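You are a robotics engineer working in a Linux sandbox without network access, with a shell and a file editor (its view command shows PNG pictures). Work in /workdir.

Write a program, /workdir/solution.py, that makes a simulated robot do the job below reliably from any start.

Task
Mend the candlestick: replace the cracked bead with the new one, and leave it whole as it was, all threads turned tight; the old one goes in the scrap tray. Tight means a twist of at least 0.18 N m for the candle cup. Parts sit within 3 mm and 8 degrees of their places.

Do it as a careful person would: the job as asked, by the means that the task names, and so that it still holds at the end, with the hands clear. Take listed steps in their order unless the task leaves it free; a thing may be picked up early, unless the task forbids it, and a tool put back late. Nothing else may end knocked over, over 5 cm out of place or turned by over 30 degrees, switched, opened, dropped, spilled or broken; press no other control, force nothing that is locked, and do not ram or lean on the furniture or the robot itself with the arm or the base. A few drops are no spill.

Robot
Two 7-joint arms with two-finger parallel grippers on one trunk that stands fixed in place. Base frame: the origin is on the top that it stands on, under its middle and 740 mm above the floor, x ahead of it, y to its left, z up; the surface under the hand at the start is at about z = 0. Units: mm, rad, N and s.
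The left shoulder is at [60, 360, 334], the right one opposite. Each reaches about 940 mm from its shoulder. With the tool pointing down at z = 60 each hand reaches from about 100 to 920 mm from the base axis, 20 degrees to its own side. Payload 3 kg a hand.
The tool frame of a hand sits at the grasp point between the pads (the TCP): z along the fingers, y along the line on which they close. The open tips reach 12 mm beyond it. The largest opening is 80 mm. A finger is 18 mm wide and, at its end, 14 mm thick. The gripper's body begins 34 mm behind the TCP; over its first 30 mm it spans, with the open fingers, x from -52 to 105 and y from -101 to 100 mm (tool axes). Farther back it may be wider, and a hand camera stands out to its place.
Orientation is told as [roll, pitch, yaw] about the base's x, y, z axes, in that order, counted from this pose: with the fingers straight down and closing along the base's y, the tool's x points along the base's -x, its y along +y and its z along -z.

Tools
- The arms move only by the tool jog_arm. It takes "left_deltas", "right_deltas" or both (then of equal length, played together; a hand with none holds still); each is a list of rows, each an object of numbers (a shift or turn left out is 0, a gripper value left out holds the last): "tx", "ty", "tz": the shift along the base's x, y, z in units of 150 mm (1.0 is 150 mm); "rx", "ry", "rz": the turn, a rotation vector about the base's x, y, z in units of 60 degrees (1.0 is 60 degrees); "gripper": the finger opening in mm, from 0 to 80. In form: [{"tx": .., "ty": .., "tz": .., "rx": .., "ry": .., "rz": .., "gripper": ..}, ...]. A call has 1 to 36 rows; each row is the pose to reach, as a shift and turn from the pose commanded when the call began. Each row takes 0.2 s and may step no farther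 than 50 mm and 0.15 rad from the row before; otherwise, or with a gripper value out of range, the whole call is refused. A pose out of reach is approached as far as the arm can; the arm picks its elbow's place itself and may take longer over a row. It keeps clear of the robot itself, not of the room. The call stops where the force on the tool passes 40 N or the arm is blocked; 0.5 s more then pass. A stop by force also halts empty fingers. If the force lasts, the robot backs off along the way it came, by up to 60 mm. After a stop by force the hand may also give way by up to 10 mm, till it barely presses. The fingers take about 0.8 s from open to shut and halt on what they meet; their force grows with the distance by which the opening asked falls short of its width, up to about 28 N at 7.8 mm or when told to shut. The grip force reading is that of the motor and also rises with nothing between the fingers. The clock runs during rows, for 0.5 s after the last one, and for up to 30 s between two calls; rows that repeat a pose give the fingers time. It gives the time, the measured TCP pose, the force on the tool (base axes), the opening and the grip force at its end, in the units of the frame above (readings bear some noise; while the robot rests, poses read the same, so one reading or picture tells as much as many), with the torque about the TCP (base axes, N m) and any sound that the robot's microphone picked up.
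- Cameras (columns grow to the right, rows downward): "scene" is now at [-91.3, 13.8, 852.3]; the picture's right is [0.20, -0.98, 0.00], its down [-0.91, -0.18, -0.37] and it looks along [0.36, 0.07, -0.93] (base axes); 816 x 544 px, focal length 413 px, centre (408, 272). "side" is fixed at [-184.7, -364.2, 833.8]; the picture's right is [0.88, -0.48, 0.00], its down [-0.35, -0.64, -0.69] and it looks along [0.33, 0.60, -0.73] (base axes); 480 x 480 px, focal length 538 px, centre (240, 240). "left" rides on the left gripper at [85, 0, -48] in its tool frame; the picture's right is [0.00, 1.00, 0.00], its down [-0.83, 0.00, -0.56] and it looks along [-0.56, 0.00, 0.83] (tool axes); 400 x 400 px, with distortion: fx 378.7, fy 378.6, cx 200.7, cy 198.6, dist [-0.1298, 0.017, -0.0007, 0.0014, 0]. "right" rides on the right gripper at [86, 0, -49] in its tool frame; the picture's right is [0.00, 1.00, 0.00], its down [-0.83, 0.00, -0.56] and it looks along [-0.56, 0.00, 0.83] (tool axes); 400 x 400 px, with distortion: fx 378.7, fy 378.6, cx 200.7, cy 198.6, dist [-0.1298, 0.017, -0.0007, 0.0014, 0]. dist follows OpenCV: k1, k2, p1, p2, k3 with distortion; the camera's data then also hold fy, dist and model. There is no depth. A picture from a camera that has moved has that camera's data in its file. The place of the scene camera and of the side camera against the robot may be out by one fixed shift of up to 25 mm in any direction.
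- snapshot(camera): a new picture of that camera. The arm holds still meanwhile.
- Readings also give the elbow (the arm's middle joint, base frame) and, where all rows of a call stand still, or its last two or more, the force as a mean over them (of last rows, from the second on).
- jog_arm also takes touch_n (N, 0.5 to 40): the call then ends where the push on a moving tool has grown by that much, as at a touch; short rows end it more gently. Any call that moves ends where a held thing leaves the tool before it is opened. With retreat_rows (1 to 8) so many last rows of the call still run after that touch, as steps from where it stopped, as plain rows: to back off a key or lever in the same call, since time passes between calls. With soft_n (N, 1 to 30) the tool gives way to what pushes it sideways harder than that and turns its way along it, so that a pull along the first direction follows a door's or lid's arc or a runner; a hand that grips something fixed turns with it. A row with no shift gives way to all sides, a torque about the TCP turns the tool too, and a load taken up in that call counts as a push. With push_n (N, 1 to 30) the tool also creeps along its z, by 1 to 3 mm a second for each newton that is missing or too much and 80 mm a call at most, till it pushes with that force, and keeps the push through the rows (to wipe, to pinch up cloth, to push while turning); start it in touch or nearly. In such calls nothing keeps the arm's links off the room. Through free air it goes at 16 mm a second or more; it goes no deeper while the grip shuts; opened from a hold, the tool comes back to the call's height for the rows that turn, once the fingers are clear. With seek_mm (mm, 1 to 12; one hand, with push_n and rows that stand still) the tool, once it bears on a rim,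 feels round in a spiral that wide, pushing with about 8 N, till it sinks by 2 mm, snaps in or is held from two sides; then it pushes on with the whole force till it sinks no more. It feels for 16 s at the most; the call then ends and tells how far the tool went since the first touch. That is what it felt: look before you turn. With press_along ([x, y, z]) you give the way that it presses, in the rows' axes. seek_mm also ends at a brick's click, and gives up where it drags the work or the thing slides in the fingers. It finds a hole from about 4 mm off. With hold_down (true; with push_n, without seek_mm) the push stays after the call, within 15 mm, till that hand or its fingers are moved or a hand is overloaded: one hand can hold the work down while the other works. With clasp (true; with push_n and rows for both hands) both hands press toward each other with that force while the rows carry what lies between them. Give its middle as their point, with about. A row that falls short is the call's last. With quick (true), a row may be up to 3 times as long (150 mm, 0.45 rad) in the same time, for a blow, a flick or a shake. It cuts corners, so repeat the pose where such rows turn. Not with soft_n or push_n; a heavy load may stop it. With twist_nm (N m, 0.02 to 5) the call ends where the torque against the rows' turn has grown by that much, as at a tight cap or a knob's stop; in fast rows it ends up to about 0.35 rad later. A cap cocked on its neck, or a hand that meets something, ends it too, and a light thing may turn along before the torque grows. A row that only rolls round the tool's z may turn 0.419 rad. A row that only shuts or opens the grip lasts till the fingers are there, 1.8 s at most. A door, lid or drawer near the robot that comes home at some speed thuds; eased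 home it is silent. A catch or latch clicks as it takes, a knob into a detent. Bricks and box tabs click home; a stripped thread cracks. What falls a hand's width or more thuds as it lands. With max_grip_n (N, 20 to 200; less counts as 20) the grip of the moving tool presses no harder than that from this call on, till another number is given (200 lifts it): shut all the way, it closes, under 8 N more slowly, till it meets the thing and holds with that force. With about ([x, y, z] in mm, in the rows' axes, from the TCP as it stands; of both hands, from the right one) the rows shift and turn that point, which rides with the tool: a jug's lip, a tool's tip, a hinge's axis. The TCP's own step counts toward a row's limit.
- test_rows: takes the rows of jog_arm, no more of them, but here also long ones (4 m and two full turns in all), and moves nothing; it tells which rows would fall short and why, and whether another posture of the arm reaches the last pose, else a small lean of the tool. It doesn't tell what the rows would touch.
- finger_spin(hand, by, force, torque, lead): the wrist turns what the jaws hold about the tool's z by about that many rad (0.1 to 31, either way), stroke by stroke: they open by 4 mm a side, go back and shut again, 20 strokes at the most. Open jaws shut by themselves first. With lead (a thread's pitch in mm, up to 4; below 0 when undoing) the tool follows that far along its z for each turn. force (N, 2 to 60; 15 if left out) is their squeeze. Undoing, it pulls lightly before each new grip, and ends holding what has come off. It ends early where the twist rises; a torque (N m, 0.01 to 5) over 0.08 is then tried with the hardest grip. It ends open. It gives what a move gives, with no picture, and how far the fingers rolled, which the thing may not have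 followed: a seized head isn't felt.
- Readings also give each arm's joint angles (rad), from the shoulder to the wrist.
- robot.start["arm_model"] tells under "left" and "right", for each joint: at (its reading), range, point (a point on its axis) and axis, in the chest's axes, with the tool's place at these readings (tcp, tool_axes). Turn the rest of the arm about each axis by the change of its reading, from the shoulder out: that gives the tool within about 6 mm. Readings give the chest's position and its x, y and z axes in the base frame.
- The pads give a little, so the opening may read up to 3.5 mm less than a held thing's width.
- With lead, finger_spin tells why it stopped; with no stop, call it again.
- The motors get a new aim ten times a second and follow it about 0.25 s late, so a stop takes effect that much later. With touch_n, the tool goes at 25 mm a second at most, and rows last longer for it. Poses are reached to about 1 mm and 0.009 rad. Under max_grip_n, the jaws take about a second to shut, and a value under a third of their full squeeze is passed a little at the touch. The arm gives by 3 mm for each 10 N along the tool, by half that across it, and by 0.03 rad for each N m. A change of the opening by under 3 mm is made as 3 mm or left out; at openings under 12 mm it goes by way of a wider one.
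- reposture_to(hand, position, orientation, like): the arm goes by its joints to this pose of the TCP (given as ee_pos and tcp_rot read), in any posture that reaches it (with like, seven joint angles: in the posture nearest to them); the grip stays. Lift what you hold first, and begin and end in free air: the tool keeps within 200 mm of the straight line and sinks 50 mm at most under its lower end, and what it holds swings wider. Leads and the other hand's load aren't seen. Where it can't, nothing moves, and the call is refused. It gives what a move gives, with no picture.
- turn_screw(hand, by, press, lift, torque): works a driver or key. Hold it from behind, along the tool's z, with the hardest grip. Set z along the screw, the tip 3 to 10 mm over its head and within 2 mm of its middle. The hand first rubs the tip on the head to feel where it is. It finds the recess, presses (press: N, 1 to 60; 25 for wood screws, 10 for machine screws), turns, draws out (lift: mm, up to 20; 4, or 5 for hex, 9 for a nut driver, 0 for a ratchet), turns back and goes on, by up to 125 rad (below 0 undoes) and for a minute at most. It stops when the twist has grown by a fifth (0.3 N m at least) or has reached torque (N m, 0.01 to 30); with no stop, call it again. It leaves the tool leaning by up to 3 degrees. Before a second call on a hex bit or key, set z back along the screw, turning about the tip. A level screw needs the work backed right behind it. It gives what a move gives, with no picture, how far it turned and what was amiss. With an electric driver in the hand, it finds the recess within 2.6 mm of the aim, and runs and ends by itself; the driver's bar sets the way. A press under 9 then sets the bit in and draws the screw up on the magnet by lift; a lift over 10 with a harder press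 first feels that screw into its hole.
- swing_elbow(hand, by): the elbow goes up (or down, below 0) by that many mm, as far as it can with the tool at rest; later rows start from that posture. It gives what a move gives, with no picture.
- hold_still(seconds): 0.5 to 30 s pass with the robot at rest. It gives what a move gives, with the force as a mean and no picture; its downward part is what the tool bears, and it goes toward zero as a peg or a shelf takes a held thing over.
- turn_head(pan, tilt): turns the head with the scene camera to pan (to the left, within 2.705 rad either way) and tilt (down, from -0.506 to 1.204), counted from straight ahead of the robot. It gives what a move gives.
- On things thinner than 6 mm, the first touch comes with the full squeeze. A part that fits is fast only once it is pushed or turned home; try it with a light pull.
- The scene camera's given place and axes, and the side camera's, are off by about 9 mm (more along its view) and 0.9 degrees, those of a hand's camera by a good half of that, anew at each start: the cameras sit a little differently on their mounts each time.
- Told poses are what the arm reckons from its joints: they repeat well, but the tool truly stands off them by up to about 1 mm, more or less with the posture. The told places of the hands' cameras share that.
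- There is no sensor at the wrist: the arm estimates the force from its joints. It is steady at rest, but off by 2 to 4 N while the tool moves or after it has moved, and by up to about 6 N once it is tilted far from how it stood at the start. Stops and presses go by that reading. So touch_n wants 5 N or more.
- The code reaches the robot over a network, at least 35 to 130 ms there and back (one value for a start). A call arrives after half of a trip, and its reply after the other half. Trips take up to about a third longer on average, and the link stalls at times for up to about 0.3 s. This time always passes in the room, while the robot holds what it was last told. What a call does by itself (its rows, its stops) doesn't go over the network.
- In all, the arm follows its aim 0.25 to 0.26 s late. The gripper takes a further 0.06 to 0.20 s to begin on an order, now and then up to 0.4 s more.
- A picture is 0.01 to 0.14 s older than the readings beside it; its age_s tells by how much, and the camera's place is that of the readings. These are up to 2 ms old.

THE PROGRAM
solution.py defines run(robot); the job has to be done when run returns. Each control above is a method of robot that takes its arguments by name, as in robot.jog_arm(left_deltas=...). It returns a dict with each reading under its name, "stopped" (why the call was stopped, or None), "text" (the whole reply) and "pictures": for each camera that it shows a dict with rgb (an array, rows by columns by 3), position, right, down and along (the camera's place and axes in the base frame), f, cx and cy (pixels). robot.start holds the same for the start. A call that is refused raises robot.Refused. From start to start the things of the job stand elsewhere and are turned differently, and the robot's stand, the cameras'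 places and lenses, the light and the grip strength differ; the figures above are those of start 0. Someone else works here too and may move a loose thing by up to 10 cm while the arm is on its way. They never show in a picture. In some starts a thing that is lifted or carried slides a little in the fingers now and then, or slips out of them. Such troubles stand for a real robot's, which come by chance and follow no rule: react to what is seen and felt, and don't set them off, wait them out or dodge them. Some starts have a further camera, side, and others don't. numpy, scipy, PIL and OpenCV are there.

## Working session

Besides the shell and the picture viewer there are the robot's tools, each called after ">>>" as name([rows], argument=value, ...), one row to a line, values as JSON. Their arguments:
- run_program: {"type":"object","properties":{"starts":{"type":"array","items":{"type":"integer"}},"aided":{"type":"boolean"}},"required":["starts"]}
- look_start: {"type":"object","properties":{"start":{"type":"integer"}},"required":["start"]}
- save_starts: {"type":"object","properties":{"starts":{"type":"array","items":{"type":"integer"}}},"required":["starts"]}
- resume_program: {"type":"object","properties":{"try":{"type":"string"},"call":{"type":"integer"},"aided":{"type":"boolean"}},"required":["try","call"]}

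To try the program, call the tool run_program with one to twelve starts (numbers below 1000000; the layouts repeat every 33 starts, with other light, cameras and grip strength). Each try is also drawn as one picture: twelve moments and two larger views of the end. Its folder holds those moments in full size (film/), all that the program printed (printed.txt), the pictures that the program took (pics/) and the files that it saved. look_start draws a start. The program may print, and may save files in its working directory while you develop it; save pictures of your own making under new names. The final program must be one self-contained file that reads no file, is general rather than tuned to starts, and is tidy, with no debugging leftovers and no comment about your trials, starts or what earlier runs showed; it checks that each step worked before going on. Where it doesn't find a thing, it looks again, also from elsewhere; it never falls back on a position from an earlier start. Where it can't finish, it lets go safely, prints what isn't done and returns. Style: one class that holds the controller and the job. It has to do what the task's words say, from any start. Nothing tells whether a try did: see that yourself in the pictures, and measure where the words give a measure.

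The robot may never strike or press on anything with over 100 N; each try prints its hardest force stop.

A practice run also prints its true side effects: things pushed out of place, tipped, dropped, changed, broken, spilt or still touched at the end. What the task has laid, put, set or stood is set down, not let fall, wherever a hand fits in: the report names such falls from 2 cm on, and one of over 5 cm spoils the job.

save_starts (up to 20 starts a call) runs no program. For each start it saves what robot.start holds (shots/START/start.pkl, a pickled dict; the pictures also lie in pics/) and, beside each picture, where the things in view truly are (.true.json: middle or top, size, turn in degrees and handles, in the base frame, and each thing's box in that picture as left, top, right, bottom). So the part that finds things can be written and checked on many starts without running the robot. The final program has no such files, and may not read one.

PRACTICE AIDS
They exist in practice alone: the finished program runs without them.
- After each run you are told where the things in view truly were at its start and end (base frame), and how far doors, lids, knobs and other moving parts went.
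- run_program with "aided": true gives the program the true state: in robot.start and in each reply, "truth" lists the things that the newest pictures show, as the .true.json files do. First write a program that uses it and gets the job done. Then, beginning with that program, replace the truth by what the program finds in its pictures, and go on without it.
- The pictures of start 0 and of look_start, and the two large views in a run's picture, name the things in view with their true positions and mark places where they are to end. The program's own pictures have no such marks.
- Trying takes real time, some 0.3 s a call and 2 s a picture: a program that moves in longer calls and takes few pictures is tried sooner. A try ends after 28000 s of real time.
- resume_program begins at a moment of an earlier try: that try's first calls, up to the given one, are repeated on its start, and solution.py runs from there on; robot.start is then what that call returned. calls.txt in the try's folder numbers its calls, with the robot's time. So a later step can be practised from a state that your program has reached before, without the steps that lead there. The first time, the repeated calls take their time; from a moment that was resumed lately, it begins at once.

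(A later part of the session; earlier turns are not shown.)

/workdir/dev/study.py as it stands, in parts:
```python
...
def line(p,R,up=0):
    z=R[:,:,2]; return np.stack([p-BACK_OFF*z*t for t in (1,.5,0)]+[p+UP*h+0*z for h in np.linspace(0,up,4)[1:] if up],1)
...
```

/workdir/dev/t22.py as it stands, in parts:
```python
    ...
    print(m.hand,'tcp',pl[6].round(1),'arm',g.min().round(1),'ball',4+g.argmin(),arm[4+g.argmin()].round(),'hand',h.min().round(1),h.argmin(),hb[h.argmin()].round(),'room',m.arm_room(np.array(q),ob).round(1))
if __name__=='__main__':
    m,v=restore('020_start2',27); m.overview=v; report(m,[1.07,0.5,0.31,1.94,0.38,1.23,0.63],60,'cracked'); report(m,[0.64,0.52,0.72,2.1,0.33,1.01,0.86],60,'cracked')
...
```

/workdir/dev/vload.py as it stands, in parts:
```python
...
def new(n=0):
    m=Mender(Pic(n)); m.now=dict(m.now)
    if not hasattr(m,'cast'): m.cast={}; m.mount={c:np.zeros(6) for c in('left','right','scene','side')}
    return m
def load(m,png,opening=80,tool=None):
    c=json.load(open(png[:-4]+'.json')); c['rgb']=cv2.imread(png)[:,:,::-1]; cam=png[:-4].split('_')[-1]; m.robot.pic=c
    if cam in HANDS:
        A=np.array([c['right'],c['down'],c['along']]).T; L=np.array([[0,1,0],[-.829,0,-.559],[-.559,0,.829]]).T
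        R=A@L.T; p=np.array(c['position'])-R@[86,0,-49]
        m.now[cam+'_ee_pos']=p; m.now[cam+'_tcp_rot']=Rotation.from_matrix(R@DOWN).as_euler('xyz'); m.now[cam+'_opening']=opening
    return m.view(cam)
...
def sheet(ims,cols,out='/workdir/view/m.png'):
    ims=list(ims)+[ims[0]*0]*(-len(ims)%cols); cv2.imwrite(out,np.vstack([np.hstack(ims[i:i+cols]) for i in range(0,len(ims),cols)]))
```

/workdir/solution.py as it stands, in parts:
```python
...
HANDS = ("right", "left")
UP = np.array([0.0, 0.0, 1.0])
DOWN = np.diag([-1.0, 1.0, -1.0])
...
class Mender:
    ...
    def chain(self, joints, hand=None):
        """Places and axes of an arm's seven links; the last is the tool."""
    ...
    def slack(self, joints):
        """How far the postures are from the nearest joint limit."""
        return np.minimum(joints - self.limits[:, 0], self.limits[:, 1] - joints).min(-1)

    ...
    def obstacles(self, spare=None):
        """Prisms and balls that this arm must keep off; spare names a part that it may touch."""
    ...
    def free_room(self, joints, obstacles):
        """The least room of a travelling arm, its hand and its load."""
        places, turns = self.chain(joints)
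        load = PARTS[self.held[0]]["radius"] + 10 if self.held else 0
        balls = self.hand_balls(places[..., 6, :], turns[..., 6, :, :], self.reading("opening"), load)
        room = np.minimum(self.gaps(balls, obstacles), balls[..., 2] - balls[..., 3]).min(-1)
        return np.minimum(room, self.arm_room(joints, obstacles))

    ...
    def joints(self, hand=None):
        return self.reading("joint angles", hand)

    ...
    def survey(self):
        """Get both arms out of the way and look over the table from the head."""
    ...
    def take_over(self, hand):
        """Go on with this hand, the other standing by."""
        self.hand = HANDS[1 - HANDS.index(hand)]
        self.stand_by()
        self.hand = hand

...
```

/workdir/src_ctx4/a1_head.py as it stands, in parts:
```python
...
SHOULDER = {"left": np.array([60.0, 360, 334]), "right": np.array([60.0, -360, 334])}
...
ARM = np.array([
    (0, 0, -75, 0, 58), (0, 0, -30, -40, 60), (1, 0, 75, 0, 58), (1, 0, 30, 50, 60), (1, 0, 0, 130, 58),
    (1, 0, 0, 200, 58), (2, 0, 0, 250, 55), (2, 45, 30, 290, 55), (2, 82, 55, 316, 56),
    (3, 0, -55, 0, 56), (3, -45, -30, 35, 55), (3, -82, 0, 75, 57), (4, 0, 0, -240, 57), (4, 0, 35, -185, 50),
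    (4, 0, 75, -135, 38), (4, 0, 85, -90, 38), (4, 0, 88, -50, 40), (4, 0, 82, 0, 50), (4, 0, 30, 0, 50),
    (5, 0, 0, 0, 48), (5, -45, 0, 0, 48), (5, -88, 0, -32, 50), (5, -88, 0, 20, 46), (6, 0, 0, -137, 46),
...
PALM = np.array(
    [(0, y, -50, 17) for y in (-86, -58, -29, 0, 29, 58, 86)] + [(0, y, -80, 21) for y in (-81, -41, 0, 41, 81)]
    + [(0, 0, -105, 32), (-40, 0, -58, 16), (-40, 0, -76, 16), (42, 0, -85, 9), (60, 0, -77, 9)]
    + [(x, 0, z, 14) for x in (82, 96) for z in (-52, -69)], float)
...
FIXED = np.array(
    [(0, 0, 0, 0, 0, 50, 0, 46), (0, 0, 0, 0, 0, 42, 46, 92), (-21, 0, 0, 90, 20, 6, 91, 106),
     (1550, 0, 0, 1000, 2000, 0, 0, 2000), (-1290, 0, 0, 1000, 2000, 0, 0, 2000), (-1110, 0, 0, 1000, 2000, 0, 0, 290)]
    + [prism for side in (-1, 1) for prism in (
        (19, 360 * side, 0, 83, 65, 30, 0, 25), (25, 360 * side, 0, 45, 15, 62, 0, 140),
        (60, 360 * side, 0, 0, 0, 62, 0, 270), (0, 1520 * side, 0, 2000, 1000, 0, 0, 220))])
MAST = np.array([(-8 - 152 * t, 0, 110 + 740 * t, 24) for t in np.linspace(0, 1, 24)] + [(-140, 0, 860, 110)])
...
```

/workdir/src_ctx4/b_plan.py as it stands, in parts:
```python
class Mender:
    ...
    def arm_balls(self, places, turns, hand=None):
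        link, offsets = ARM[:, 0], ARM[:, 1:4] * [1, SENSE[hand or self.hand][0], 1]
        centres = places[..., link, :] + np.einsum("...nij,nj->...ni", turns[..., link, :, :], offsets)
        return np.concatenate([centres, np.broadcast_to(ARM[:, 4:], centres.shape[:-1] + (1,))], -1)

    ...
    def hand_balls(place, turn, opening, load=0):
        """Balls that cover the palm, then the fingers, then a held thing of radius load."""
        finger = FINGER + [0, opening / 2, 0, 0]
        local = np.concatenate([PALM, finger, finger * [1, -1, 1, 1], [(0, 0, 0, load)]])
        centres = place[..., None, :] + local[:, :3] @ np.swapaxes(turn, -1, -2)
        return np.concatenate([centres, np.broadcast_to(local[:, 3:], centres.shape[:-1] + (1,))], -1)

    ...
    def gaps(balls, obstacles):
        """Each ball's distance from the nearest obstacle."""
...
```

```bash
cd /workdir; d=$(ls -d runs/* | tail -1); tail -n +12 $d/log.txt | cut -c1-900
```

```text
   handicap right 55.42
   handicap left 11.12
[5] t=7 cpu=2 stand_by () right
   entered row 1 q [-0.79, -0.62, 0.37, 2.5, 0.22, 1.24, -0.15] p [410.0, -489.9, 379.6] t=10
[6] t=10 cpu=2 stand_by () right
   entered row 1 q [-0.79, -0.62, 0.37, 2.5, 0.22, 1.24, -0.16] p [410.0, -489.9, 379.8] t=11
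      route 2
      [9] reposture_to REFUSED it found no way there; nothing moved
travel False [ 0.318 -0.332  0.262  2.37  -0.244  1.424  0.066] [401.8 197.4 340.6] [-0.789 -0.621  0.37   2.499  0.223  1.239 -0.155]
[0, -120, 0] {'stopped': None, 'text': 'every row is in reach', 'every row is in reach': '', 'truth': [{'name': 'candlestick foot', 'centre': [53.0, -144.0, 81.0], 'size': [103.0, 103.0, 162.0], 'yaw': -59.0, 'tilt': 0, 'foot_top_z': [0.0, 162.0]}, {'name': 'large bead', 'centre': [53.0, -144.0, 51.0], 'size': [46.0, 46.0, 42.0], 'yaw': -59.0, 'tilt': 0, 'foot_top_z': [30.0, 72.0]}, {'name': 'bead', 'centre': [268.0, -89.0, 18.0], 'size': [40.0, 40.0, 36.0], 'yaw': -3.0, 'tilt': 0, 'foot_top_z': [0.0, 36.0]}, {'name': 'flat bead', 'centre': [53.0, -144.0, 117.0], 'size': [44.0, 44.0, 19.0], 'yaw': -59.0, 'tilt': 0, 'foot_top_z': [108.0, 127.0]}, {'name': 'small bead', 'centre': [53.0, -144.0, 140.0], 'size': [34.0, 34.0, 26.0], 'yaw': -59.0, 'tilt': 0, 'foot_top_z': [127.0, 153.0]}, {'name': 'candle cup', 'centre': [53.0, -144.0, 173.0], 'size': [36.0, 36.0, 40.0], 'yaw': -59.0, 'tilt': 
[-150, 0, 0] {'stopped': None, 'text': 'every row is in reach', 'every row is in reach': '', 'truth': [{'name': 'candlestick foot', 'centre': [53.0, -144.0, 81.0], 'size': [103.0, 103.0, 162.0], 'yaw': -59.0, 'tilt': 0, 'foot_top_z': [0.0, 162.0]}, {'name': 'large bead', 'centre': [53.0, -144.0, 51.0], 'size': [46.0, 46.0, 42.0], 'yaw': -59.0, 'tilt': 0, 'foot_top_z': [30.0, 72.0]}, {'name': 'bead', 'centre': [268.0, -89.0, 18.0], 'size': [40.0, 40.0, 36.0], 'yaw': -3.0, 'tilt': 0, 'foot_top_z': [0.0, 36.0]}, {'name': 'flat bead', 'centre': [53.0, -144.0, 117.0], 'size': [44.0, 44.0, 19.0], 'yaw': -59.0, 'tilt': 0, 'foot_top_z': [108.0, 127.0]}, {'name': 'small bead', 'centre':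 [53.0, -144.0, 140.0], 'size': [34.0, 34.0, 26.0], 'yaw': -59.0, 'tilt': 0, 'foot_top_z': [127.0, 153.0]}, {'name': 'candle cup', 'centre': [53.0, -144.0, 173.0], 'size': [36.0, 36.0, 40.0], 'yaw': -59.0, 'tilt': 
[0, 0, -150] {'stopped': None, 'text': 'every row is in reach', 'every row is in reach': '', 'truth': [{'name': 'candlestick foot', 'centre': [53.0, -144.0, 81.0], 'size': [103.0, 103.0, 162.0], 'yaw': -59.0, 'tilt': 0, 'foot_top_z': [0.0, 162.0]}, {'name': 'large bead', 'centre': [53.0, -144.0, 51.0], 'size': [46.0, 46.0, 42.0], 'yaw': -59.0, 'tilt': 0, 'foot_top_z': [30.0, 72.0]}, {'name': 'bead', 'centre': [268.0, -89.0, 18.0], 'size': [40.0, 40.0, 36.0], 'yaw': -3.0, 'tilt': 0, 'foot_top_z': [0.0, 36.0]}, {'name': 'flat bead', 'centre': [53.0, -144.0, 117.0], 'size': [44.0, 44.0, 19.0], 'yaw': -59.0, 'tilt': 0, 'foot_top_z': [108.0, 127.0]}, {'name': 'small bead', 'centre': [53.0, -144.0, 140.0], 'size': [34.0, 34.0, 26.0], 'yaw': -59.0, 'tilt': 0, 'foot_top_z': [127.0, 153.0]}, {'name': 'candle cup', 'centre': [53.0, -144.0, 173.0], 'size': [36.0, 36.0, 40.0], 'yaw': -59.0, 'tilt': 
[-40, 0, -150] {'stopped': None, 'text': 'every row is in reach', 'every row is in reach': '', 'truth': [{'name': 'candlestick foot', 'centre': [53.0, -144.0, 81.0], 'size': [103.0, 103.0, 162.0], 'yaw': -59.0, 'tilt': 0, 'foot_top_z': [0.0, 162.0]}, {'name': 'large bead', 'centre': [53.0, -144.0, 51.0], 'size': [46.0, 46.0, 42.0], 'yaw': -59.0, 'tilt': 0, 'foot_top_z': [30.0, 72.0]}, {'name': 'bead', 'centre': [268.0, -89.0, 18.0], 'size': [40.0, 40.0, 36.0], 'yaw': -3.0, 'tilt': 0, 'foot_top_z': [0.0, 36.0]}, {'name': 'flat bead', 'centre': [53.0, -144.0, 117.0], 'size': [44.0, 44.0, 19.0], 'yaw': -59.0, 'tilt': 0, 'foot_top_z': [108.0, 127.0]}, {'name': 'small bead', 'centre':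 [53.0, -144.0, 140.0], 'size': [34.0, 34.0, 26.0], 'yaw': -59.0, 'tilt': 0, 'foot_top_z': [127.0, 153.0]}, {'name': 'candle cup', 'centre': [53.0, -144.0, 173.0], 'size': [36.0, 36.0, 40.0], 'yaw': -59.0, 'tilt'
[0, 100, 0] {'stopped': None, 'text': 'every row is in reach', 'every row is in reach': '', 'truth': [{'name': 'candlestick foot', 'centre': [53.0, -144.0, 81.0], 'size': [103.0, 103.0, 162.0], 'yaw': -59.0, 'tilt': 0, 'foot_top_z': [0.0, 162.0]}, {'name': 'large bead', 'centre': [53.0, -144.0, 51.0], 'size': [46.0, 46.0, 42.0], 'yaw': -59.0, 'tilt': 0, 'foot_top_z': [30.0, 72.0]}, {'name': 'bead', 'centre': [268.0, -89.0, 18.0], 'size': [40.0, 40.0, 36.0], 'yaw': -3.0, 'tilt': 0, 'foot_top_z': [0.0, 36.0]}, {'name': 'flat bead', 'centre': [53.0, -144.0, 117.0], 'size': [44.0, 44.0, 19.0], 'yaw': -59.0, 'tilt': 0, 'foot_top_z': [108.0, 127.0]}, {'name': 'small bead', 'centre': [53.0, -144.0, 140.0], 'size': [34.0, 34.0, 26.0], 'yaw': -59.0, 'tilt': 0, 'foot_top_z': [127.0, 153.0]}, {'name': 'candle cup', 'centre': [53.0, -144.0, 173.0], 'size': [36.0, 36.0, 40.0], 'yaw': -59.0, 'tilt': 0
went [0, -120, 0] [  -0.2 -120.7    0.4] [0.391, -0.087, 0.398, 2.107, -0.213, 1.51, 0.272] clock: 20.4
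left_ee_pos: [401.6, 76.7, 341.0]
left_tcp_rot: [0.34, 0.318, -0.509]
left_contact_force: [-0.1, 3.1, -1.0]
left_moment: [-0.09, 0.19, -0.04]
left_opening: 79.9
left_grip_force: 0.1
left_joint angles: [0.391, -0.087, 0.398, 2.107, -0.213, 1.51, 0.272]
left_elbow: [93.0, 311.9, 654.9]
right_ee_pos: [409.9, -490.0, 379.8]
right_tcp_rot: [-0.002, 0.0, -0.401]
right_contact_force: [1.4, 0.6, 1.4]
right_moment: [-0.08, 0.1, 0.06]
right_opening: 79.9
right_grip_force: 0.1
right_joint angles: [-0.789, -0.621, 0.37, 2.499, 0.223, 1.239, -0.155]
right_elbow: [-5.0, -252.9, 636.0]
left joint
went [-150, 0, 60] [-1.499e+02 -1.000e-01  6.050e+01] [0.459, -0.763, 0.33, 2.519, -0.066, 1.719, 0.098] clock: 31.4
left_ee_pos: [251.9, 197.3, 401.1]
left_tcp_rot: [0.342, 0.316, -0.508]
left_contact_force: [2.8, 1.7, -1.2]
left_moment: [-0.02, 0.41, 0.06]
left_opening: 79.9
left_grip_force: 0.1
left_joint angles: [0.459, -0.763, 0.33, 2.519, -0.066, 1.719, 0.098]
left_elbow: [-97.0, 407.9, 616.0]
right_ee_pos: [409.9, -490.0, 379.8]
right_tcp_rot: [-0.002, 0.0, -0.401]
right_contact_force: [1.4, 0.7, 1.6]
right_moment: [-0.1, 0.1, 0.07]
right_opening: 79.9
right_grip_force: 0.2
right_joint angles: [-0.789, -0.621, 0.37, 2.499, 0.222, 1.239, -0.155]
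right_elbow: [-5.0, -252.9, 636.0]
left joint
END t 37.4 calls 18 pics 1 {'new': '[268, -89, 18] y-3 t0', 'cracked': '[53, -144, 90] y-59 t0', 'flat': '[53, -144, 117] y-59 t0', 'small': '[53, -144, 140] y-59 t0', 'cup': '[53, -144, 173] y-59 t0', 'large': '[53, -144, 51] y-59 t0', 'stick': '[53, -144, 81] y-59 t0', 'tray': '[230, -318, 12] y-62 t0'}
```

```bash
cd /workdir; cat > exp/p6.py <<'E'

def prepare(m):
    def go():
        import os
        r=m.robot; rng=np.random.default_rng(int(abs(r.truth['bead']['centre'][0]*1000+r.truth['bead']['centre'][1]))); data=[]
        m.survey(); T=r.truth
        m.stick=np.array([*T['candlestick foot']['centre'][:2],0.]); m.loose={'new':(np.array(T['bead']['centre']),UP)}
        def hop(q):
            pl,tu=m.chain(q); q0=m.joints()
            try:
                m.now=r.reposture_to(hand=m.hand,position=pl[6].tolist(),like=q.tolist(),orientation=Rotation.from_matrix(tu[6]@DOWN).as_euler('xyz').tolist()); res=m.now['stopped'] or 'ok'
            except r.Refused as e: res='R '+str(e)
            data.append(dict(hand=m.hand,q0=q0,q=q,end=m.joints(),other=m.joints(HANDS[1-HANDS.index(m.hand)]),res=res)); return res=='ok'
        try:
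          for hand in HANDS:
            try: m.take_over(hand)
            except Exception as e: print(e); break
            home=m.joints(); trail=[home]
            ob=m.obstacles()
            for it in range(170):
                if it%25==0: target=np.array([rng.uniform(0,200),rng.uniform(-260,260),rng.uniform(30,260)])
                q0=m.joints(); Q=q0+rng.normal(size=(400,7))*np.array([.2,.15,.25,.15,.3,.25,.4])
                Q=Q[m.slack(Q)>0.06]; pl,tu=m.chain(Q); Q=Q[tu[:,6,2,2]<-0.45]
                if not len(Q): continue
                room=m.free_room(Q,ob); pl,tu=m.chain(Q)
                want=rng.uniform(5,60)
                cost=np.linalg.norm(pl[:,6]-target,axis=1)/6+abs(room-want)+1000*(room<3)
                for i in np.argsort(cost)[:10]:
                    if m.free_room(np.linspace(q0,Q[i],8),ob).min()>2: hop(Q[i]); break
            for d in data[::-1]:
                if d['hand']==hand and d['res']=='ok' and m.free_room(np.linspace(m.joints(),home,30),ob).min()<30: hop(d['q0'])
        finally: pickle.dump(data,open('hops.pkl','wb'))
    m.run=go
E
cat src/*.py dev/log.py exp/p6.py > solution.py
```

```text
(no output)
```

>>> run_program(starts=[0,1,3,4,5,6], aided=true)

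```text
start 0: the program ran to its end; ended at 541 s after 419 calls; force stops 0; side effects: none; picture: runs/024_start0/film.png
truly, at the start (base frame, mm): candlestick foot middle [265.0, 124.0, 81.0], turned -122.0 degrees; large bead middle [265.0, 124.0, 51.0], turned -122.0 degrees; bead middle [84.0, 128.0, 18.0], turned 9.0 degrees; flat bead middle [265.0, 124.0, 117.0], turned -122.0 degrees; small bead middle [265.0, 124.0, 140.0], turned -122.0 degrees; candle cup middle [265.0, 124.0, 173.0], turned -122.0 degrees; cracked bead middle [265.0, 124.0, 90.0], turned -122.0 degrees; scrap tray top [172.0, -121.0, 4.0], turned 148.0 degrees; candlestick leaflet middle [471.0, 207.0, 133.0], turned -96.0 degrees
truly, at the end (base frame, mm): candlestick foot middle [265.0, 124.0, 81.0], turned -122.0 degrees; large bead middle [265.0, 124.0, 51.0], turned -122.0 degrees; bead middle [84.0, 128.0, 18.0], turned 9.0 degrees; flat bead middle [265.0, 124.0, 117.0], turned -122.0 degrees; small bead middle [265.0, 124.0, 140.0], turned -122.0 degrees; candle cup middle [265.0, 124.0, 173.0], turned -122.0 degrees; cracked bead middle [265.0, 124.0, 90.0], turned -122.0 degrees; scrap tray top [172.0, -121.0, 4.0], turned 148.0 degrees; scrap tray middle [172.0, -121.0, 12.0], turned 148.0 degrees; candlestick leaflet middle [471.0, 207.0, 133.0], turned -96.0 degrees

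start 1: the program ran to its end; ended at 533 s after 398 calls; force stops 0; side effects: none; picture: runs/024_start1/film.png
truly, at the start (base frame, mm): candlestick foot middle [189.0, 42.0, 81.0], turned -105.0 degrees; large bead middle [189.0, 42.0, 51.0], turned -105.0 degrees; bead middle [247.0, -98.0, 18.0], turned 39.0 degrees; flat bead middle [189.0, 42.0, 117.0], turned -105.0 degrees; small bead middle [189.0, 42.0, 140.0], turned -105.0 degrees; candle cup middle [189.0, 42.0, 173.0], turned -105.0 degrees; cracked bead middle [189.0, 42.0, 90.0], turned -105.0 degrees; scrap tray top [43.0, -156.0, 4.0], turned -82.0 degrees; candlestick leaflet middle [428.0, 24.0, 133.0], turned -79.0 degrees
truly, at the end (base frame, mm): candlestick foot middle [189.0, 42.0, 81.0], turned -105.0 degrees; large bead middle [189.0, 42.0, 51.0], turned -105.0 degrees; bead middle [247.0, -98.0, 18.0], turned 39.0 degrees; flat bead middle [189.0, 42.0, 117.0], turned -105.0 degrees; small bead middle [189.0, 42.0, 140.0], turned -105.0 degrees; candle cup middle [189.0, 42.0, 173.0], turned -105.0 degrees; cracked bead middle [189.0, 42.0, 90.0], turned -105.0 degrees; scrap tray top [43.0, -156.0, 4.0], turned -82.0 degrees; scrap tray middle [43.0, -156.0, 12.0], turned -82.0 degrees; candlestick leaflet middle [428.0, 24.0, 133.0], turned -79.0 degrees

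start 3: the program ran to its end; ended at 527 s after 381 calls; force stops 0; side effects: none; picture: runs/024_start3/film.png
truly, at the start (base frame, mm): candlestick foot middle [264.0, -37.0, 81.0], turned -124.0 degrees; large bead middle [264.0, -37.0, 51.0], turned -124.0 degrees; bead middle [222.0, -159.0, 18.0], turned 121.0 degrees; flat bead middle [264.0, -37.0, 117.0], turned -124.0 degrees; small bead middle [264.0, -37.0, 140.0], turned -124.0 degrees; candle cup middle [264.0, -37.0, 173.0], turned -124.0 degrees; cracked bead middle [264.0, -37.0, 90.0], turned -124.0 degrees; scrap tray top [61.0, -137.0, 4.0], turned -71.0 degrees; candlestick leaflet middle [482.0, 93.0, 133.0], turned -81.0 degrees
truly, at the end (base frame, mm): candlestick foot middle [264.0, -37.0, 81.0], turned -124.0 degrees; large bead middle [264.0, -37.0, 51.0], turned -124.0 degrees; bead middle [222.0, -159.0, 18.0], turned 121.0 degrees; flat bead middle [264.0, -37.0, 117.0], turned -124.0 degrees; small bead middle [264.0, -37.0, 140.0], turned -124.0 degrees; candle cup middle [264.0, -37.0, 173.0], turned -124.0 degrees; cracked bead middle [264.0, -37.0, 90.0], turned -124.0 degrees; scrap tray top [61.0, -137.0, 4.0], turned -71.0 degrees

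start 4: the program ran to its end; ended at 427 s after 299 calls; force stops 0; side effects: none; picture: runs/024_start4/film.png
truly, at the start (base frame, mm): candlestick foot middle [184.0, 111.0, 81.0], turned -17.0 degrees; large bead middle [184.0, 111.0, 51.0], turned -17.0 degrees; bead middle [155.0, -8.0, 18.0], turned 24.0 degrees; flat bead middle [184.0, 111.0, 117.0], turned -17.0 degrees; small bead middle [184.0, 111.0, 140.0], turned -17.0 degrees; candle cup middle [184.0, 111.0, 173.0], turned -17.0 degrees; cracked bead middle [184.0, 111.0, 90.0], turned -17.0 degrees; scrap tray top [154.0, -183.0, 4.0], turned 67.0 degrees; candlestick leaflet middle [403.0, 108.0, 133.0], turned -102.0 degrees
truly, at the end (base frame, mm): candlestick foot middle [184.0, 111.0, 81.0], turned -17.0 degrees; large bead middle [184.0, 111.0, 51.0], turned -17.0 degrees; bead middle [155.0, -8.0, 18.0], turned 24.0 degrees; flat bead middle [184.0, 111.0, 117.0], turned -17.0 degrees; small bead middle [184.0, 111.0, 140.0], turned -17.0 degrees; candle cup middle [184.0, 111.0, 173.0], turned -17.0 degrees; cracked bead middle [184.0, 111.0, 90.0], turned -17.0 degrees; scrap tray top [154.0, -183.0, 4.0], turned 67.0 degrees; candlestick leaflet middle [403.0, 108.0, 133.0], turned -102.0 degrees; scrap tray middle [154.0, -183.0, 12.0], turned 67.0 degrees

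start 5: the program ran to its end; ended at 707 s after 570 calls; force stops 0; side effects: none; picture: runs/024_start5/film.png
truly, at the start (base frame, mm): candlestick foot middle [277.0, -24.0, 81.0], turned -83.0 degrees; large bead middle [277.0, -24.0, 51.0], turned -83.0 degrees; bead middle [185.0, 107.0, 18.0], turned -81.0 degrees; flat bead middle [277.0, -24.0, 117.0], turned -83.0 degrees; small bead middle [277.0, -24.0, 140.0], turned -83.0 degrees; candle cup middle [277.0, -24.0, 173.0], turned -83.0 degrees; cracked bead middle [277.0, -24.0, 90.0], turned -83.0 degrees; scrap tray top [102.0, -164.0, 4.0], turned 177.0 degrees; candlestick leaflet middle [497.0, 57.0, 133.0], turned -88.0 degrees
truly, at the end (base frame, mm): candlestick foot middle [277.0, -24.0, 81.0], turned -83.0 degrees; large bead middle [277.0, -24.0, 51.0], turned -83.0 degrees; bead middle [185.0, 107.0, 18.0], turned -81.0 degrees; flat bead middle [277.0, -24.0, 117.0], turned -83.0 degrees; small bead middle [277.0, -24.0, 140.0], turned -83.0 degrees; candle cup middle [277.0, -24.0, 173.0], turned -83.0 degrees; cracked bead middle [277.0, -24.0, 90.0], turned -83.0 degrees; scrap tray top [102.0, -164.0, 4.0], turned 177.0 degrees; candlestick leaflet middle [497.0, 57.0, 133.0], turned -88.0 degrees; scrap tray middle [102.0, -164.0, 12.0], turned 177.0 degrees

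start 6: the program ran to its end; ended at 575 s after 455 calls; force stops 0; side effects: none; picture: runs/024_start6/film.png
truly, at the start (base frame, mm): candlestick foot middle [177.0, 141.0, 81.0], turned -165.0 degrees; large bead middle [177.0, 141.0, 51.0], turned -165.0 degrees; bead middle [18.0, 92.0, 18.0], turned 170.0 degrees; flat bead middle [177.0, 141.0, 117.0], turned -165.0 degrees; small bead middle [177.0, 141.0, 140.0], turned -165.0 degrees; candle cup middle [177.0, 141.0, 173.0], turned -165.0 degrees; cracked bead middle [177.0, 141.0, 90.0], turned -165.0 degrees; scrap tray top [139.0, -86.0, 4.0], turned -5.0 degrees; candlestick leaflet middle [404.0, 216.0, 133.0], turned -99.0 degrees
truly, at the end (base frame, mm): candlestick foot middle [177.0, 141.0, 81.0], turned -165.0 degrees; large bead middle [177.0, 141.0, 51.0], turned -165.0 degrees; bead middle [18.0, 92.0, 18.0], turned 170.0 degrees; flat bead middle [177.0, 141.0, 117.0], turned -165.0 degrees; small bead middle [177.0, 141.0, 140.0], turned -165.0 degrees; candle cup middle [177.0, 141.0, 173.0], turned -165.0 degrees; cracked bead middle [177.0, 141.0, 90.0], turned -165.0 degrees; scrap tray top [139.0, -86.0, 4.0], turned -5.0 degrees; scrap tray middle [139.0, -86.0, 12.0], turned -5.0 degrees; candlestick leaflet middle [404.0, 216.0, 133.0], turned -99.0 degrees
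```

```bash
cd /workdir; cat > dev/t23.py <<'E'
from vload import *
import collections
D=[d for f in glob.glob('/workdir/runs/02[4-9]*/hops.pkl') for d in pickle.load(open(f,'rb'))]
print(len(D),collections.Counter((d['hand'],d['res'][:70]) for d in D))
E
cd dev; python3 t23.py
```

```text
2468 Counter({('left', 'ok'): 1296, ('right', 'ok'): 1093, ('right', 'R it found no way there; nothing moved'): 52, ('left', 'R it found no way there; nothing moved'): 26, ('left', "stopped (left hand): the arm was blocked (arm near the robot's body); "): 1})
```

```bash
cd /workdir/dev; cat > t23.py <<'E'
from vload import *
import collections
D=[d for f in sorted(glob.glob('/workdir/runs/02[4-9]*/hops.pkl')) for d in pickle.load(open(f,'rb'))]
m=new(0)
far=np.array([[9e3,9e3,9e3,1]]); farp=np.array([[9e3,9e3,0,1,1,1,0,1]],np.float32)
def feats(hand,q,other):
    m.hand=hand; oh=HANDS[1-HANDS.index(hand)]
    pl,tu=m.chain(q); arm=m.arm_balls(pl,tu); hb=m.hand_balls(pl[6],tu[6],80)[:-1]
    op,ot=m.chain(other,oh); oa=m.arm_balls(op,ot,oh)
    F=np.array(FIXED,np.float32); own=F[6:9] if hand=='right' else F[10:13]; oth=F[10:13] if hand=='right' else F[6:9]
    L=ARM[:,0]
    parts={'up':arm[4:9],'elb':arm[9:12],'fore':arm[12:19],'wr':arm[19:23],'l7':arm[23:],'palm':hb[:15],'cam':hb[15:len(PALM)],'fin':hb[len(PALM):]}
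    obs={'mast':(farp,MAST),'stand':(F[:2],far),'plate':(F[2:3],far),'own':(own,far),'oth':(oth,far),'oarm':(farp,oa),'sh':(farp,arm[:4]),'upper':(farp,arm[4:9])}
    f={}
    for a,A in parts.items():
        for b,B in obs.items():
            if (a in('up','elb') and b in('sh','upper','own')) or (a=='fore' and b=='upper'): continue
            f[a+'-'+b]=m.gaps(A,B).min()
    f['palm-fore']=m.gaps(hb[:len(PALM)],(farp,arm[12:18])).min()
    f['l7-fore']=m.gaps(arm[23:],(farp,arm[12:18])).min()
    return f
if __name__=='__main__':
    ok=[feats(d['hand'],d['end'],d['other']) for d in D if d['res']=='ok']; bad=[(d,feats(d['hand'],d['q'],d['other'])) for d in D if d['res']!='ok']
    lo={k:np.sort([f[k] for f in ok])[:4] for k in ok[0]}
    for k,v in lo.items():
        if v[0]<70: print(k,v.round())
    dev=np.array([abs(d['end']-d['q']).max() for d in D if d['res']=='ok']); print('dev',np.percentile(dev,[50,90,99,100]).round(3))
    for d,f in bad:
        e=sorted(f,key=lambda k:f[k]-min(lo[k][0],40))[:3]; print(d['hand'][0],d['res'][:3],d['q'].round(1),[(k,round(f[k]),round(lo[k][0])) for k in e if f[k]<70])
E
python3 t23.py
```

```text
elb-mast [34. 49. 51. 54.]
fore-mast [-3.  0.  1.  3.]
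fore-stand [67. 67. 83. 84.]
fore-plate [43. 43. 54. 58.]
fore-own [36. 40. 41. 49.]
fore-oarm [17. 24. 25. 29.]
fore-sh [17. 18. 19. 19.]
wr-mast [6. 7. 7. 7.]
wr-stand [34. 66. 74. 79.]
wr-plate [14. 34. 43. 53.]
wr-own [49. 49. 58. 59.]
wr-oth [53. 54. 58. 58.]
wr-oarm [13. 19. 24. 24.]
wr-sh [10. 11. 13. 14.]
l7-mast [ 8. 10. 10. 13.]
l7-stand [35. 38. 46. 47.]
l7-plate [21. 23. 27. 27.]
l7-own [28. 34. 36. 36.]
l7-oth [31. 31. 35. 36.]
l7-oarm [ 9. 17. 17. 17.]
l7-sh [12. 13. 18. 18.]
palm-mast [4. 4. 5. 6.]
palm-stand [13. 13. 14. 14.]
palm-plate [5. 5. 6. 7.]
palm-own [14. 14. 21. 21.]
palm-oth [ 2.  3. 20. 20.]
palm-oarm [ 8.  8. 10. 10.]
palm-sh [ 7.  9.  9. 11.]
cam-mast [5. 6. 6. 6.]
cam-stand [20. 21. 21. 22.]
cam-plate [5. 7. 8. 8.]
cam-own [13. 14. 16. 18.]
cam-oth [ 7.  7. 19. 20.]
cam-oarm [ 6.  6. 10. 11.]
cam-sh [7. 8. 9. 9.]
fin-mast [ 6.  7.  7. 11.]
fin-stand [ 8.  8. 15. 17.]
fin-plate [6. 6. 9. 9.]
fin-own [ 7. 15. 16. 16.]
fin-oth [26. 26. 26. 27.]
fin-oarm [17. 34. 34. 36.]
fin-sh [16. 19. 20. 23.]
palm-fore [62. 62. 62. 62.]
l7-fore [24. 24. 24. 24.]
dev [0.024 0.089 0.24  0.607]
r R i [-0.2 -0.9  0.1  3.   0.3  2.  -0.8] [('fin-sh', -20, 16), ('fin-own', 14, 7), ('palm-sh', 16, 7)]
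r R i [-0.4 -0.9  0.4  2.9  0.5  1.9 -0. ] [('cam-sh', 4, 7), ('fin-sh', 33, 16), ('l7-fore', 43, 24)]
r R i [ 0.1  0.2  1.6  2.9  2.6 -0.2 -0.5] [('wr-sh', 6, 10), ('palm-own', 24, 14), ('l7-own', 42, 28)]
r R i [-0.2  0.7  1.6  2.8  2.8 -0.4 -0.4] [('wr-sh', 13, 10), ('l7-fore', 43, 24), ('l7-sh', 33, 12)]
r R i [-1.   1.2  2.1  2.9  2.5 -0.5 -0.6] [('l7-sh', 4, 12), ('wr-sh', 10, 10), ('l7-fore', 43, 24)]
r R i [-1.2  1.3  2.2  2.9  2.4 -0.3 -1.3] [('wr-sh', 5, 10), ('l7-fore', 43, 24), ('l7-sh', 38, 12)]
r R i [-1.3  0.9  2.1  2.9  2.8 -0.2  0. ] [('wr-sh', 6, 10), ('l7-fore', 43, 24)]
r R i [-1.1  1.3  1.8  2.9  2.6 -0.5 -0.5] [('l7-sh', 11, 12), ('wr-sh', 12, 10), ('l7-fore', 43, 24)]
r R i [ 1.2  0.2  0.2  2.8  0.   1.2 -0.9] [('fin-own', 24, 7), ('l7-fore', 43, 24), ('palm-fore', 62, 62)]
r R i [0.9 0.2 0.1 2.9 0.4 1.1 0.4] [('fin-own', 9, 7), ('palm-own', 27, 14), ('l7-fore', 43, 24)]
r R i [0.9 0.  0.4 3.  0.3 1.1 0.1] [('fin-own', 26, 7), ('l7-fore', 43, 24)]
r R i [ 1.   0.1  0.3  2.9  0.4  1.  -0.2] [('l7-fore', 43, 24), ('fin-own', 30, 7), ('cam-own', 41, 13)]
r R i [0.9 0.1 0.6 3.  0.1 1.  0.5] [('l7-fore', 43, 24), ('fin-own', 27, 7), ('l7-stand', 62, 35)]
r R i [1.  0.  0.3 2.9 0.3 1.  0.8] [('fin-own', 22, 7), ('palm-own', 33, 14), ('l7-fore', 43, 24)]
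r R i [1.  0.2 0.4 2.9 0.  1.  0.1] [('fin-own', 22, 7), ('cam-own', 29, 13), ('l7-fore', 43, 24)]
r R i [ 0.3 -0.   1.1  2.3  0.7  1.1  1.9] [('cam-oarm', 9, 6), ('l7-fore', 27, 24), ('palm-fore', 69, 62)]
r R i [ 0.7 -0.1  0.9  2.5  1.5  0.6 -0. ] [('palm-oarm', 19, 8), ('l7-fore', 43, 24), ('fin-oarm', 44, 17)]
r R i [0.6 0.1 0.8 2.3 0.7 0.9 0.5] [('palm-oarm', 4, 8), ('l7-oarm', 8, 9), ('l7-fore', 43, 24)]
r R i [ 0.3 -0.1  1.1  2.4  0.9  0.9  0.7] [('palm-oarm', 8, 8), ('l7-fore', 43, 24), ('l7-oarm', 33, 9)]
r R i [ 0.6  0.2  0.9  2.2  0.4  1.1 -1.2] [('l7-oarm', 12, 9), ('wr-oarm', 27, 13), ('l7-fore', 43, 24)]
r R i [ 0.3  0.5  1.2  2.2 -0.1  1.   0.2] [('l7-oarm', 7, 9), ('wr-oarm', 13, 13), ('l7-fore', 43, 24)]
r R i [ 0.   0.3  1.5  2.4  0.2  0.8 -1.2] [('l7-oarm', 16, 9), ('palm-oarm', 28, 8), ('l7-fore', 43, 24)]
r R i [ 0.6  0.7  0.8  2.2 -0.7  0.2  0.7] [('fin-oth', 12, 26), ('wr-oarm', 15, 13), ('l7-oarm', 23, 9)]
r R i [ 0.6  0.6  0.9  2.2 -1.3  0.3  0.2] [('fin-oth', 13, 26), ('l7-oarm', 9, 9), ('wr-oarm', 15, 13)]
r R i [ 0.8  0.6  0.6  2.1 -1.6  0.5  0.7] [('fin-oth', 29, 26), ('palm-oth', 9, 2), ('l7-fore', 43, 24)]
r R i [ 0.6  0.7  0.9  2.1 -1.5  0.5  0.9] [('fin-oth', 12, 26), ('wr-oarm', 13, 13), ('l7-oarm', 26, 9)]
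r R i [ 0.8  0.5  0.6  2.2 -1.3  0.2  1.2] [('fin-oth', 18, 26), ('wr-oarm', 26, 13), ('l7-oarm', 25, 9)]
r R i [ 1.1  0.5  0.3  2.2 -0.8  0.   0.6] [('fin-oth', 14, 26), ('wr-oarm', 23, 13), ('l7-oarm', 26, 9)]
l R i [ 0.7 -0.   0.6  3.   0.1  1.1 -0.5] [('fin-own', 22, 7), ('cam-own', 29, 13), ('l7-fore', 43, 24)]
r R i [ 0.4 -0.3  0.9  2.4  1.2  1.1  0.1] [('fin-oarm', 29, 17), ('l7-fore', 43, 24)]
r R i [0.3 0.1 1.2 2.5 1.2 0.8 0.3] [('palm-oarm', 15, 8), ('l7-oarm', 24, 9), ('l7-fore', 43, 24)]
r R i [ 0.4 -0.1  1.2  2.5  1.4  0.6  0.2] [('palm-oarm', 10, 8), ('l7-fore', 43, 24), ('l7-oarm', 31, 9)]
l R i [-0.2  0.2  0.8  3.   0.9  0.9 -1.5] [('cam-own', 17, 13), ('l7-fore', 43, 24)]
l sto [ 0.6  0.7  1.1  2.2 -2.   1.  -0. ] [('fin-oth', 21, 26), ('palm-oth', 6, 2), ('palm-oarm', 27, 8)]
l R i [ 0.   0.3  1.4  2.3  0.2  0.5 -1.1] [('palm-oarm', 13, 8), ('l7-fore', 43, 24), ('palm-fore', 64, 62)]
l R i [ 0.5  0.7  1.1  2.3 -1.9  1.1 -0.2] [('wr-mast', 22, 6), ('l7-plate', 41, 21), ('l7-fore', 43, 24)]
r R i [ 0.8 -0.5  0.4  2.9  0.4  1.8 -1.7] [('fin-sh', 6, 16), ('palm-sh', 6, 7), ('l7-fore', 43, 24)]
r R i [0.8 0.  0.8 2.4 1.1 0.4 1.4] [('palm-oarm', 22, 8), ('cam-oarm', 22, 6), ('l7-fore', 43, 24)]
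r R i [0.9 0.3 0.5 2.2 0.8 1.  1.6] [('cam-oarm', 7, 6), ('l7-fore', 37, 24), ('l7-oarm', 44, 9)]
r R i [1.  0.2 0.3 2.2 0.9 1.3 1.7] [('cam-oarm', 7, 6), ('l7-fore', 34, 24)]
r R i [0.4 0.8 1.  2.2 0.4 0.7 1.9] [('l7-fore', 25, 24), ('palm-fore', 67, 62), ('cam-oth', 46, 7)]
r R i [0.1 0.7 1.3 2.2 0.5 0.6 1.1] [('fin-oarm', 22, 17), ('palm-oarm', 14, 8), ('fin-oth', 34, 26)]
r R i [ 0.4  1.2  1.3  2.3  0.8 -0.5  0.6] [('fin-oth', 7, 26), ('fore-oarm', 33, 17), ('l7-fore', 43, 24)]
r R i [ 0.3  1.1  1.4  2.3  1.1 -0.3  0.6] [('fin-oth', 20, 26), ('cam-oarm', 22, 6), ('l7-fore', 43, 24)]
r R i [ 0.4  1.1  1.2  2.3  0.8 -0.3  0.7] [('fin-oth', 7, 26), ('palm-oth', 21, 2), ('l7-fore', 43, 24)]
r R i [ 0.2  1.5  1.2  2.3  0.4 -0.4  0.5] [('fin-oth', 10, 26), ('l7-fore', 43, 24), ('l7-plate', 51, 21)]
r R i [0.3 1.  1.2 2.2 0.2 0.4 1.7] [('fin-oth', 11, 26), ('cam-oarm', 18, 6), ('l7-fore', 36, 24)]
r R i [ 0.7  0.7  1.   2.2  1.1 -0.5  0.5] [('fin-oth', 7, 26), ('fore-oarm', 25, 17), ('l7-fore', 43, 24)]
r R i [1.  0.4 0.6 2.3 1.5 0.  1.2] [('fore-oarm', 17, 17), ('l7-fore', 43, 24), ('cam-oth', 33, 7)]
r R i [ 1.1  0.5  0.7  2.2  1.8 -0.1  1.3] [('fore-oarm', 7, 17), ('cam-oth', 21, 7), ('l7-fore', 43, 24)]
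r R i [ 0.1  0.7  1.7  2.4  1.9 -0.2 -0.6] [('palm-oarm', 15, 8), ('fin-oarm', 32, 17), ('l7-fore', 43, 24)]
l R i [ 1.7  0.3 -0.6  2.8 -2.4 -0.5 -0.1] [('palm-own', 6, 14), ('l7-own', 31, 28), ('l7-fore', 43, 24)]
l R i [ 1.1  0.   0.2  2.9 -2.5 -0.2  1.5] [('cam-own', 26, 13), ('palm-own', 31, 14), ('l7-fore', 43, 24)]
l R i [ 1.2  0.1 -0.   2.9 -2.5 -0.3  1.6] [('cam-own', 10, 13), ('l7-fore', 40, 24), ('palm-own', 36, 14)]
l R i [ 1.   0.   0.5  2.7 -2.3 -0.2  2. ] [('fin-plate', 6, 6), ('l7-fore', 24, 24), ('palm-mast', 6, 4)]
l R i [ 0.1 -0.3  1.2  2.4 -1.7 -0.1  0. ] [('fin-oarm', 9, 17), ('palm-oarm', 21, 8), ('l7-fore', 43, 24)]
l R i [-0.5  0.7  1.   2.9 -1.9 -0.  -0.1] [('fore-own', 29, 36), ('fore-sh', 20, 17), ('l7-fore', 43, 24)]
l R i [-0.4  0.8  0.9  2.9 -2.1 -0.  -1.6] [('fore-own', 15, 36), ('l7-fore', 43, 24), ('fore-sh', 37, 17)]
l R i [-0.9 -0.2  1.2  2.9 -2.2 -0.5 -1.3] [('wr-sh', 12, 10), ('fore-sh', 22, 17), ('l7-fore', 43, 24)]
r R i [ 0.1 -0.6  1.5  2.9  0.4  1.4  1.6] [('l7-fore', 40, 24), ('fore-mast', 13, -3), ('fin-own', 25, 7)]
r R i [ 0.4 -0.1  0.4  2.9  0.2  1.2  1.7] [('l7-fore', 36, 24), ('fin-own', 27, 7)]
r R i [-0.  -0.   0.5  3.   0.5  1.3  1.4] [('l7-fore', 43, 24), ('fin-own', 28, 7), ('palm-own', 39, 14)]
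r R i [ 0.5 -0.1  0.8  3.  -0.8  1.1  1.4] [('fore-sh', 16, 17), ('l7-fore', 43, 24), ('cam-own', 41, 13)]
r R i [-0.6  1.2  1.6  2.9 -0.9  1.   0. ] [('fore-sh', 13, 17), ('l7-fore', 43, 24), ('palm-mast', 30, 4)]
r R i [ 1.2  0.4  0.3  2.3 -1.   0.4 -0.7] [('fin-oth', 31, 26), ('l7-oth', 37, 31), ('palm-oth', 10, 2)]
l R i [ 2.8 -0.2 -1.4  2.4  1.4  0.4 -0.3] [('fin-oarm', 13, 17), ('l7-fore', 43, 24)]
l R i [ 2.7  0.1 -1.1  2.3  1.8  0.  -1.2] [('fin-oarm', 20, 17), ('palm-oarm', 25, 8), ('l7-fore', 43, 24)]
l R i [ 2.6 -0.  -1.1  2.5  0.9 -0.  -2.8] [('palm-oarm', 8, 8), ('fin-oarm', 19, 17), ('l7-fore', 43, 24)]
l R i [ 2.5 -0.1 -1.   2.5  0.6  0.  -2.7] [('fin-oarm', 11, 17), ('palm-oarm', 13, 8), ('l7-fore', 43, 24)]
l R i [ 2.7 -0.2 -1.   2.9  2.8 -0.4 -1.7] [('wr-sh', 15, 10), ('l7-sh', 17, 12), ('l7-own', 42, 28)]
l R i [ 2.6 -0.3 -0.9  2.9  2.7 -0.5 -2. ] [('l7-sh', 27, 12), ('l7-fore', 43, 24), ('wr-sh', 31, 10)]
l R i [ 2.4  0.1 -0.6  2.8  2.2 -0.2 -2.2] [('fore-mast', 8, -3), ('wr-mast', 20, 6), ('l7-fore', 43, 24)]
l R i [ 1.2  0.1  0.6  2.3  2.5  0.1 -2.8] [('wr-mast', 7, 6), ('l7-mast', 26, 8), ('l7-fore', 43, 24)]
l R i [ 1.2  0.4  0.5  2.1  2.5  0.4 -1.8] [('fore-oarm', 11, 17), ('fin-oth', 27, 26), ('l7-fore', 43, 24)]
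l R i [ 1.8  0.4 -0.1  2.2  2.4  0.2 -2.3] [('fore-oarm', 26, 17), ('elb-mast', 43, 34), ('fore-mast', 13, -3)]
l R i [ 1.3  0.4  0.2  2.1  2.5  0.4 -2.2] [('fin-oth', 4, 26), ('l7-fore', 43, 24), ('fore-oarm', 39, 17)]
l R i [ 1.8 -0.  -0.1  2.9  2.6 -0.2 -1.4] [('l7-own', 37, 28), ('palm-own', 28, 14), ('l7-fore', 43, 24)]
l R i [ 1.6 -0.   0.1  2.9  2.6  0.1 -1.6] [('l7-fore', 43, 24), ('palm-mast', 31, 4), ('fin-stand', 35, 8)]
l R i [ 1.5  0.   0.4  3.   2.5 -0.2 -1.3] [('l7-own', 32, 28), ('palm-own', 22, 14), ('cam-own', 27, 13)]
```

```bash
cd /workdir/dev; cat > t24.py <<'E'
from t23 import *
ims=[]
for which in ('own','oth'):
    im=np.full((900,1500,3),255,np.uint8)
    for d in sorted(D,key=lambda d:d['res']!='ok'):
        m.hand=h=d['hand']; q=d['end'] if d['res']=='ok' else d['q']
        pl,tu=m.chain(q); B=np.r_[m.hand_balls(pl[6],tu[6],80)[:-1],m.arm_balls(pl,tu)[(19 if which=='own' else 12):]]
        s=np.sign(SHOULDER[h][1])*(1 if which=='own' else -1)
        rel=B[:,:2]-[60,360*s]; rad=np.hypot(*rel.T)-B[:,3]; dz=np.maximum(B[:,2]-400,0); i=np.hypot(rad,dz).argmin()
        if rad[i]>190: continue
        col=(0,160,0) if d['res']=='ok' else (0,0,255)
        kind='f' if len(PALM)<=i<len(PALM)+6 else 'p' if i<len(PALM) else 'a'
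        cv2.putText(im,kind,(int(rad[i]*4)-4,int(880-B[i,2]*2)+4),0,.45,col,1)
        u=rel[i]/np.hypot(*rel[i])*rad[i]
        cv2.putText(im,kind,(int(1150+u[0]*1.8),int(450-u[1]*s*-1*1.8)),0,.45,col,1)
    for r in range(0,200,20): cv2.line(im,(r*4,0),(r*4,900),(200,200,200),1); cv2.putText(im,str(r),(r*4,895),0,.4,(0,0,0),1)
    for z in range(0,450,50): cv2.putText(im,str(z),(0,880-2*z),0,.4,(0,0,0),1)
    for r in (62,100,140): cv2.circle(im,(1150,450),int(r*1.8),(200,200,200),1)
    ims.append(im)
sheet(ims,1)
E
python3 t24.py
```

```text
(no output)
```

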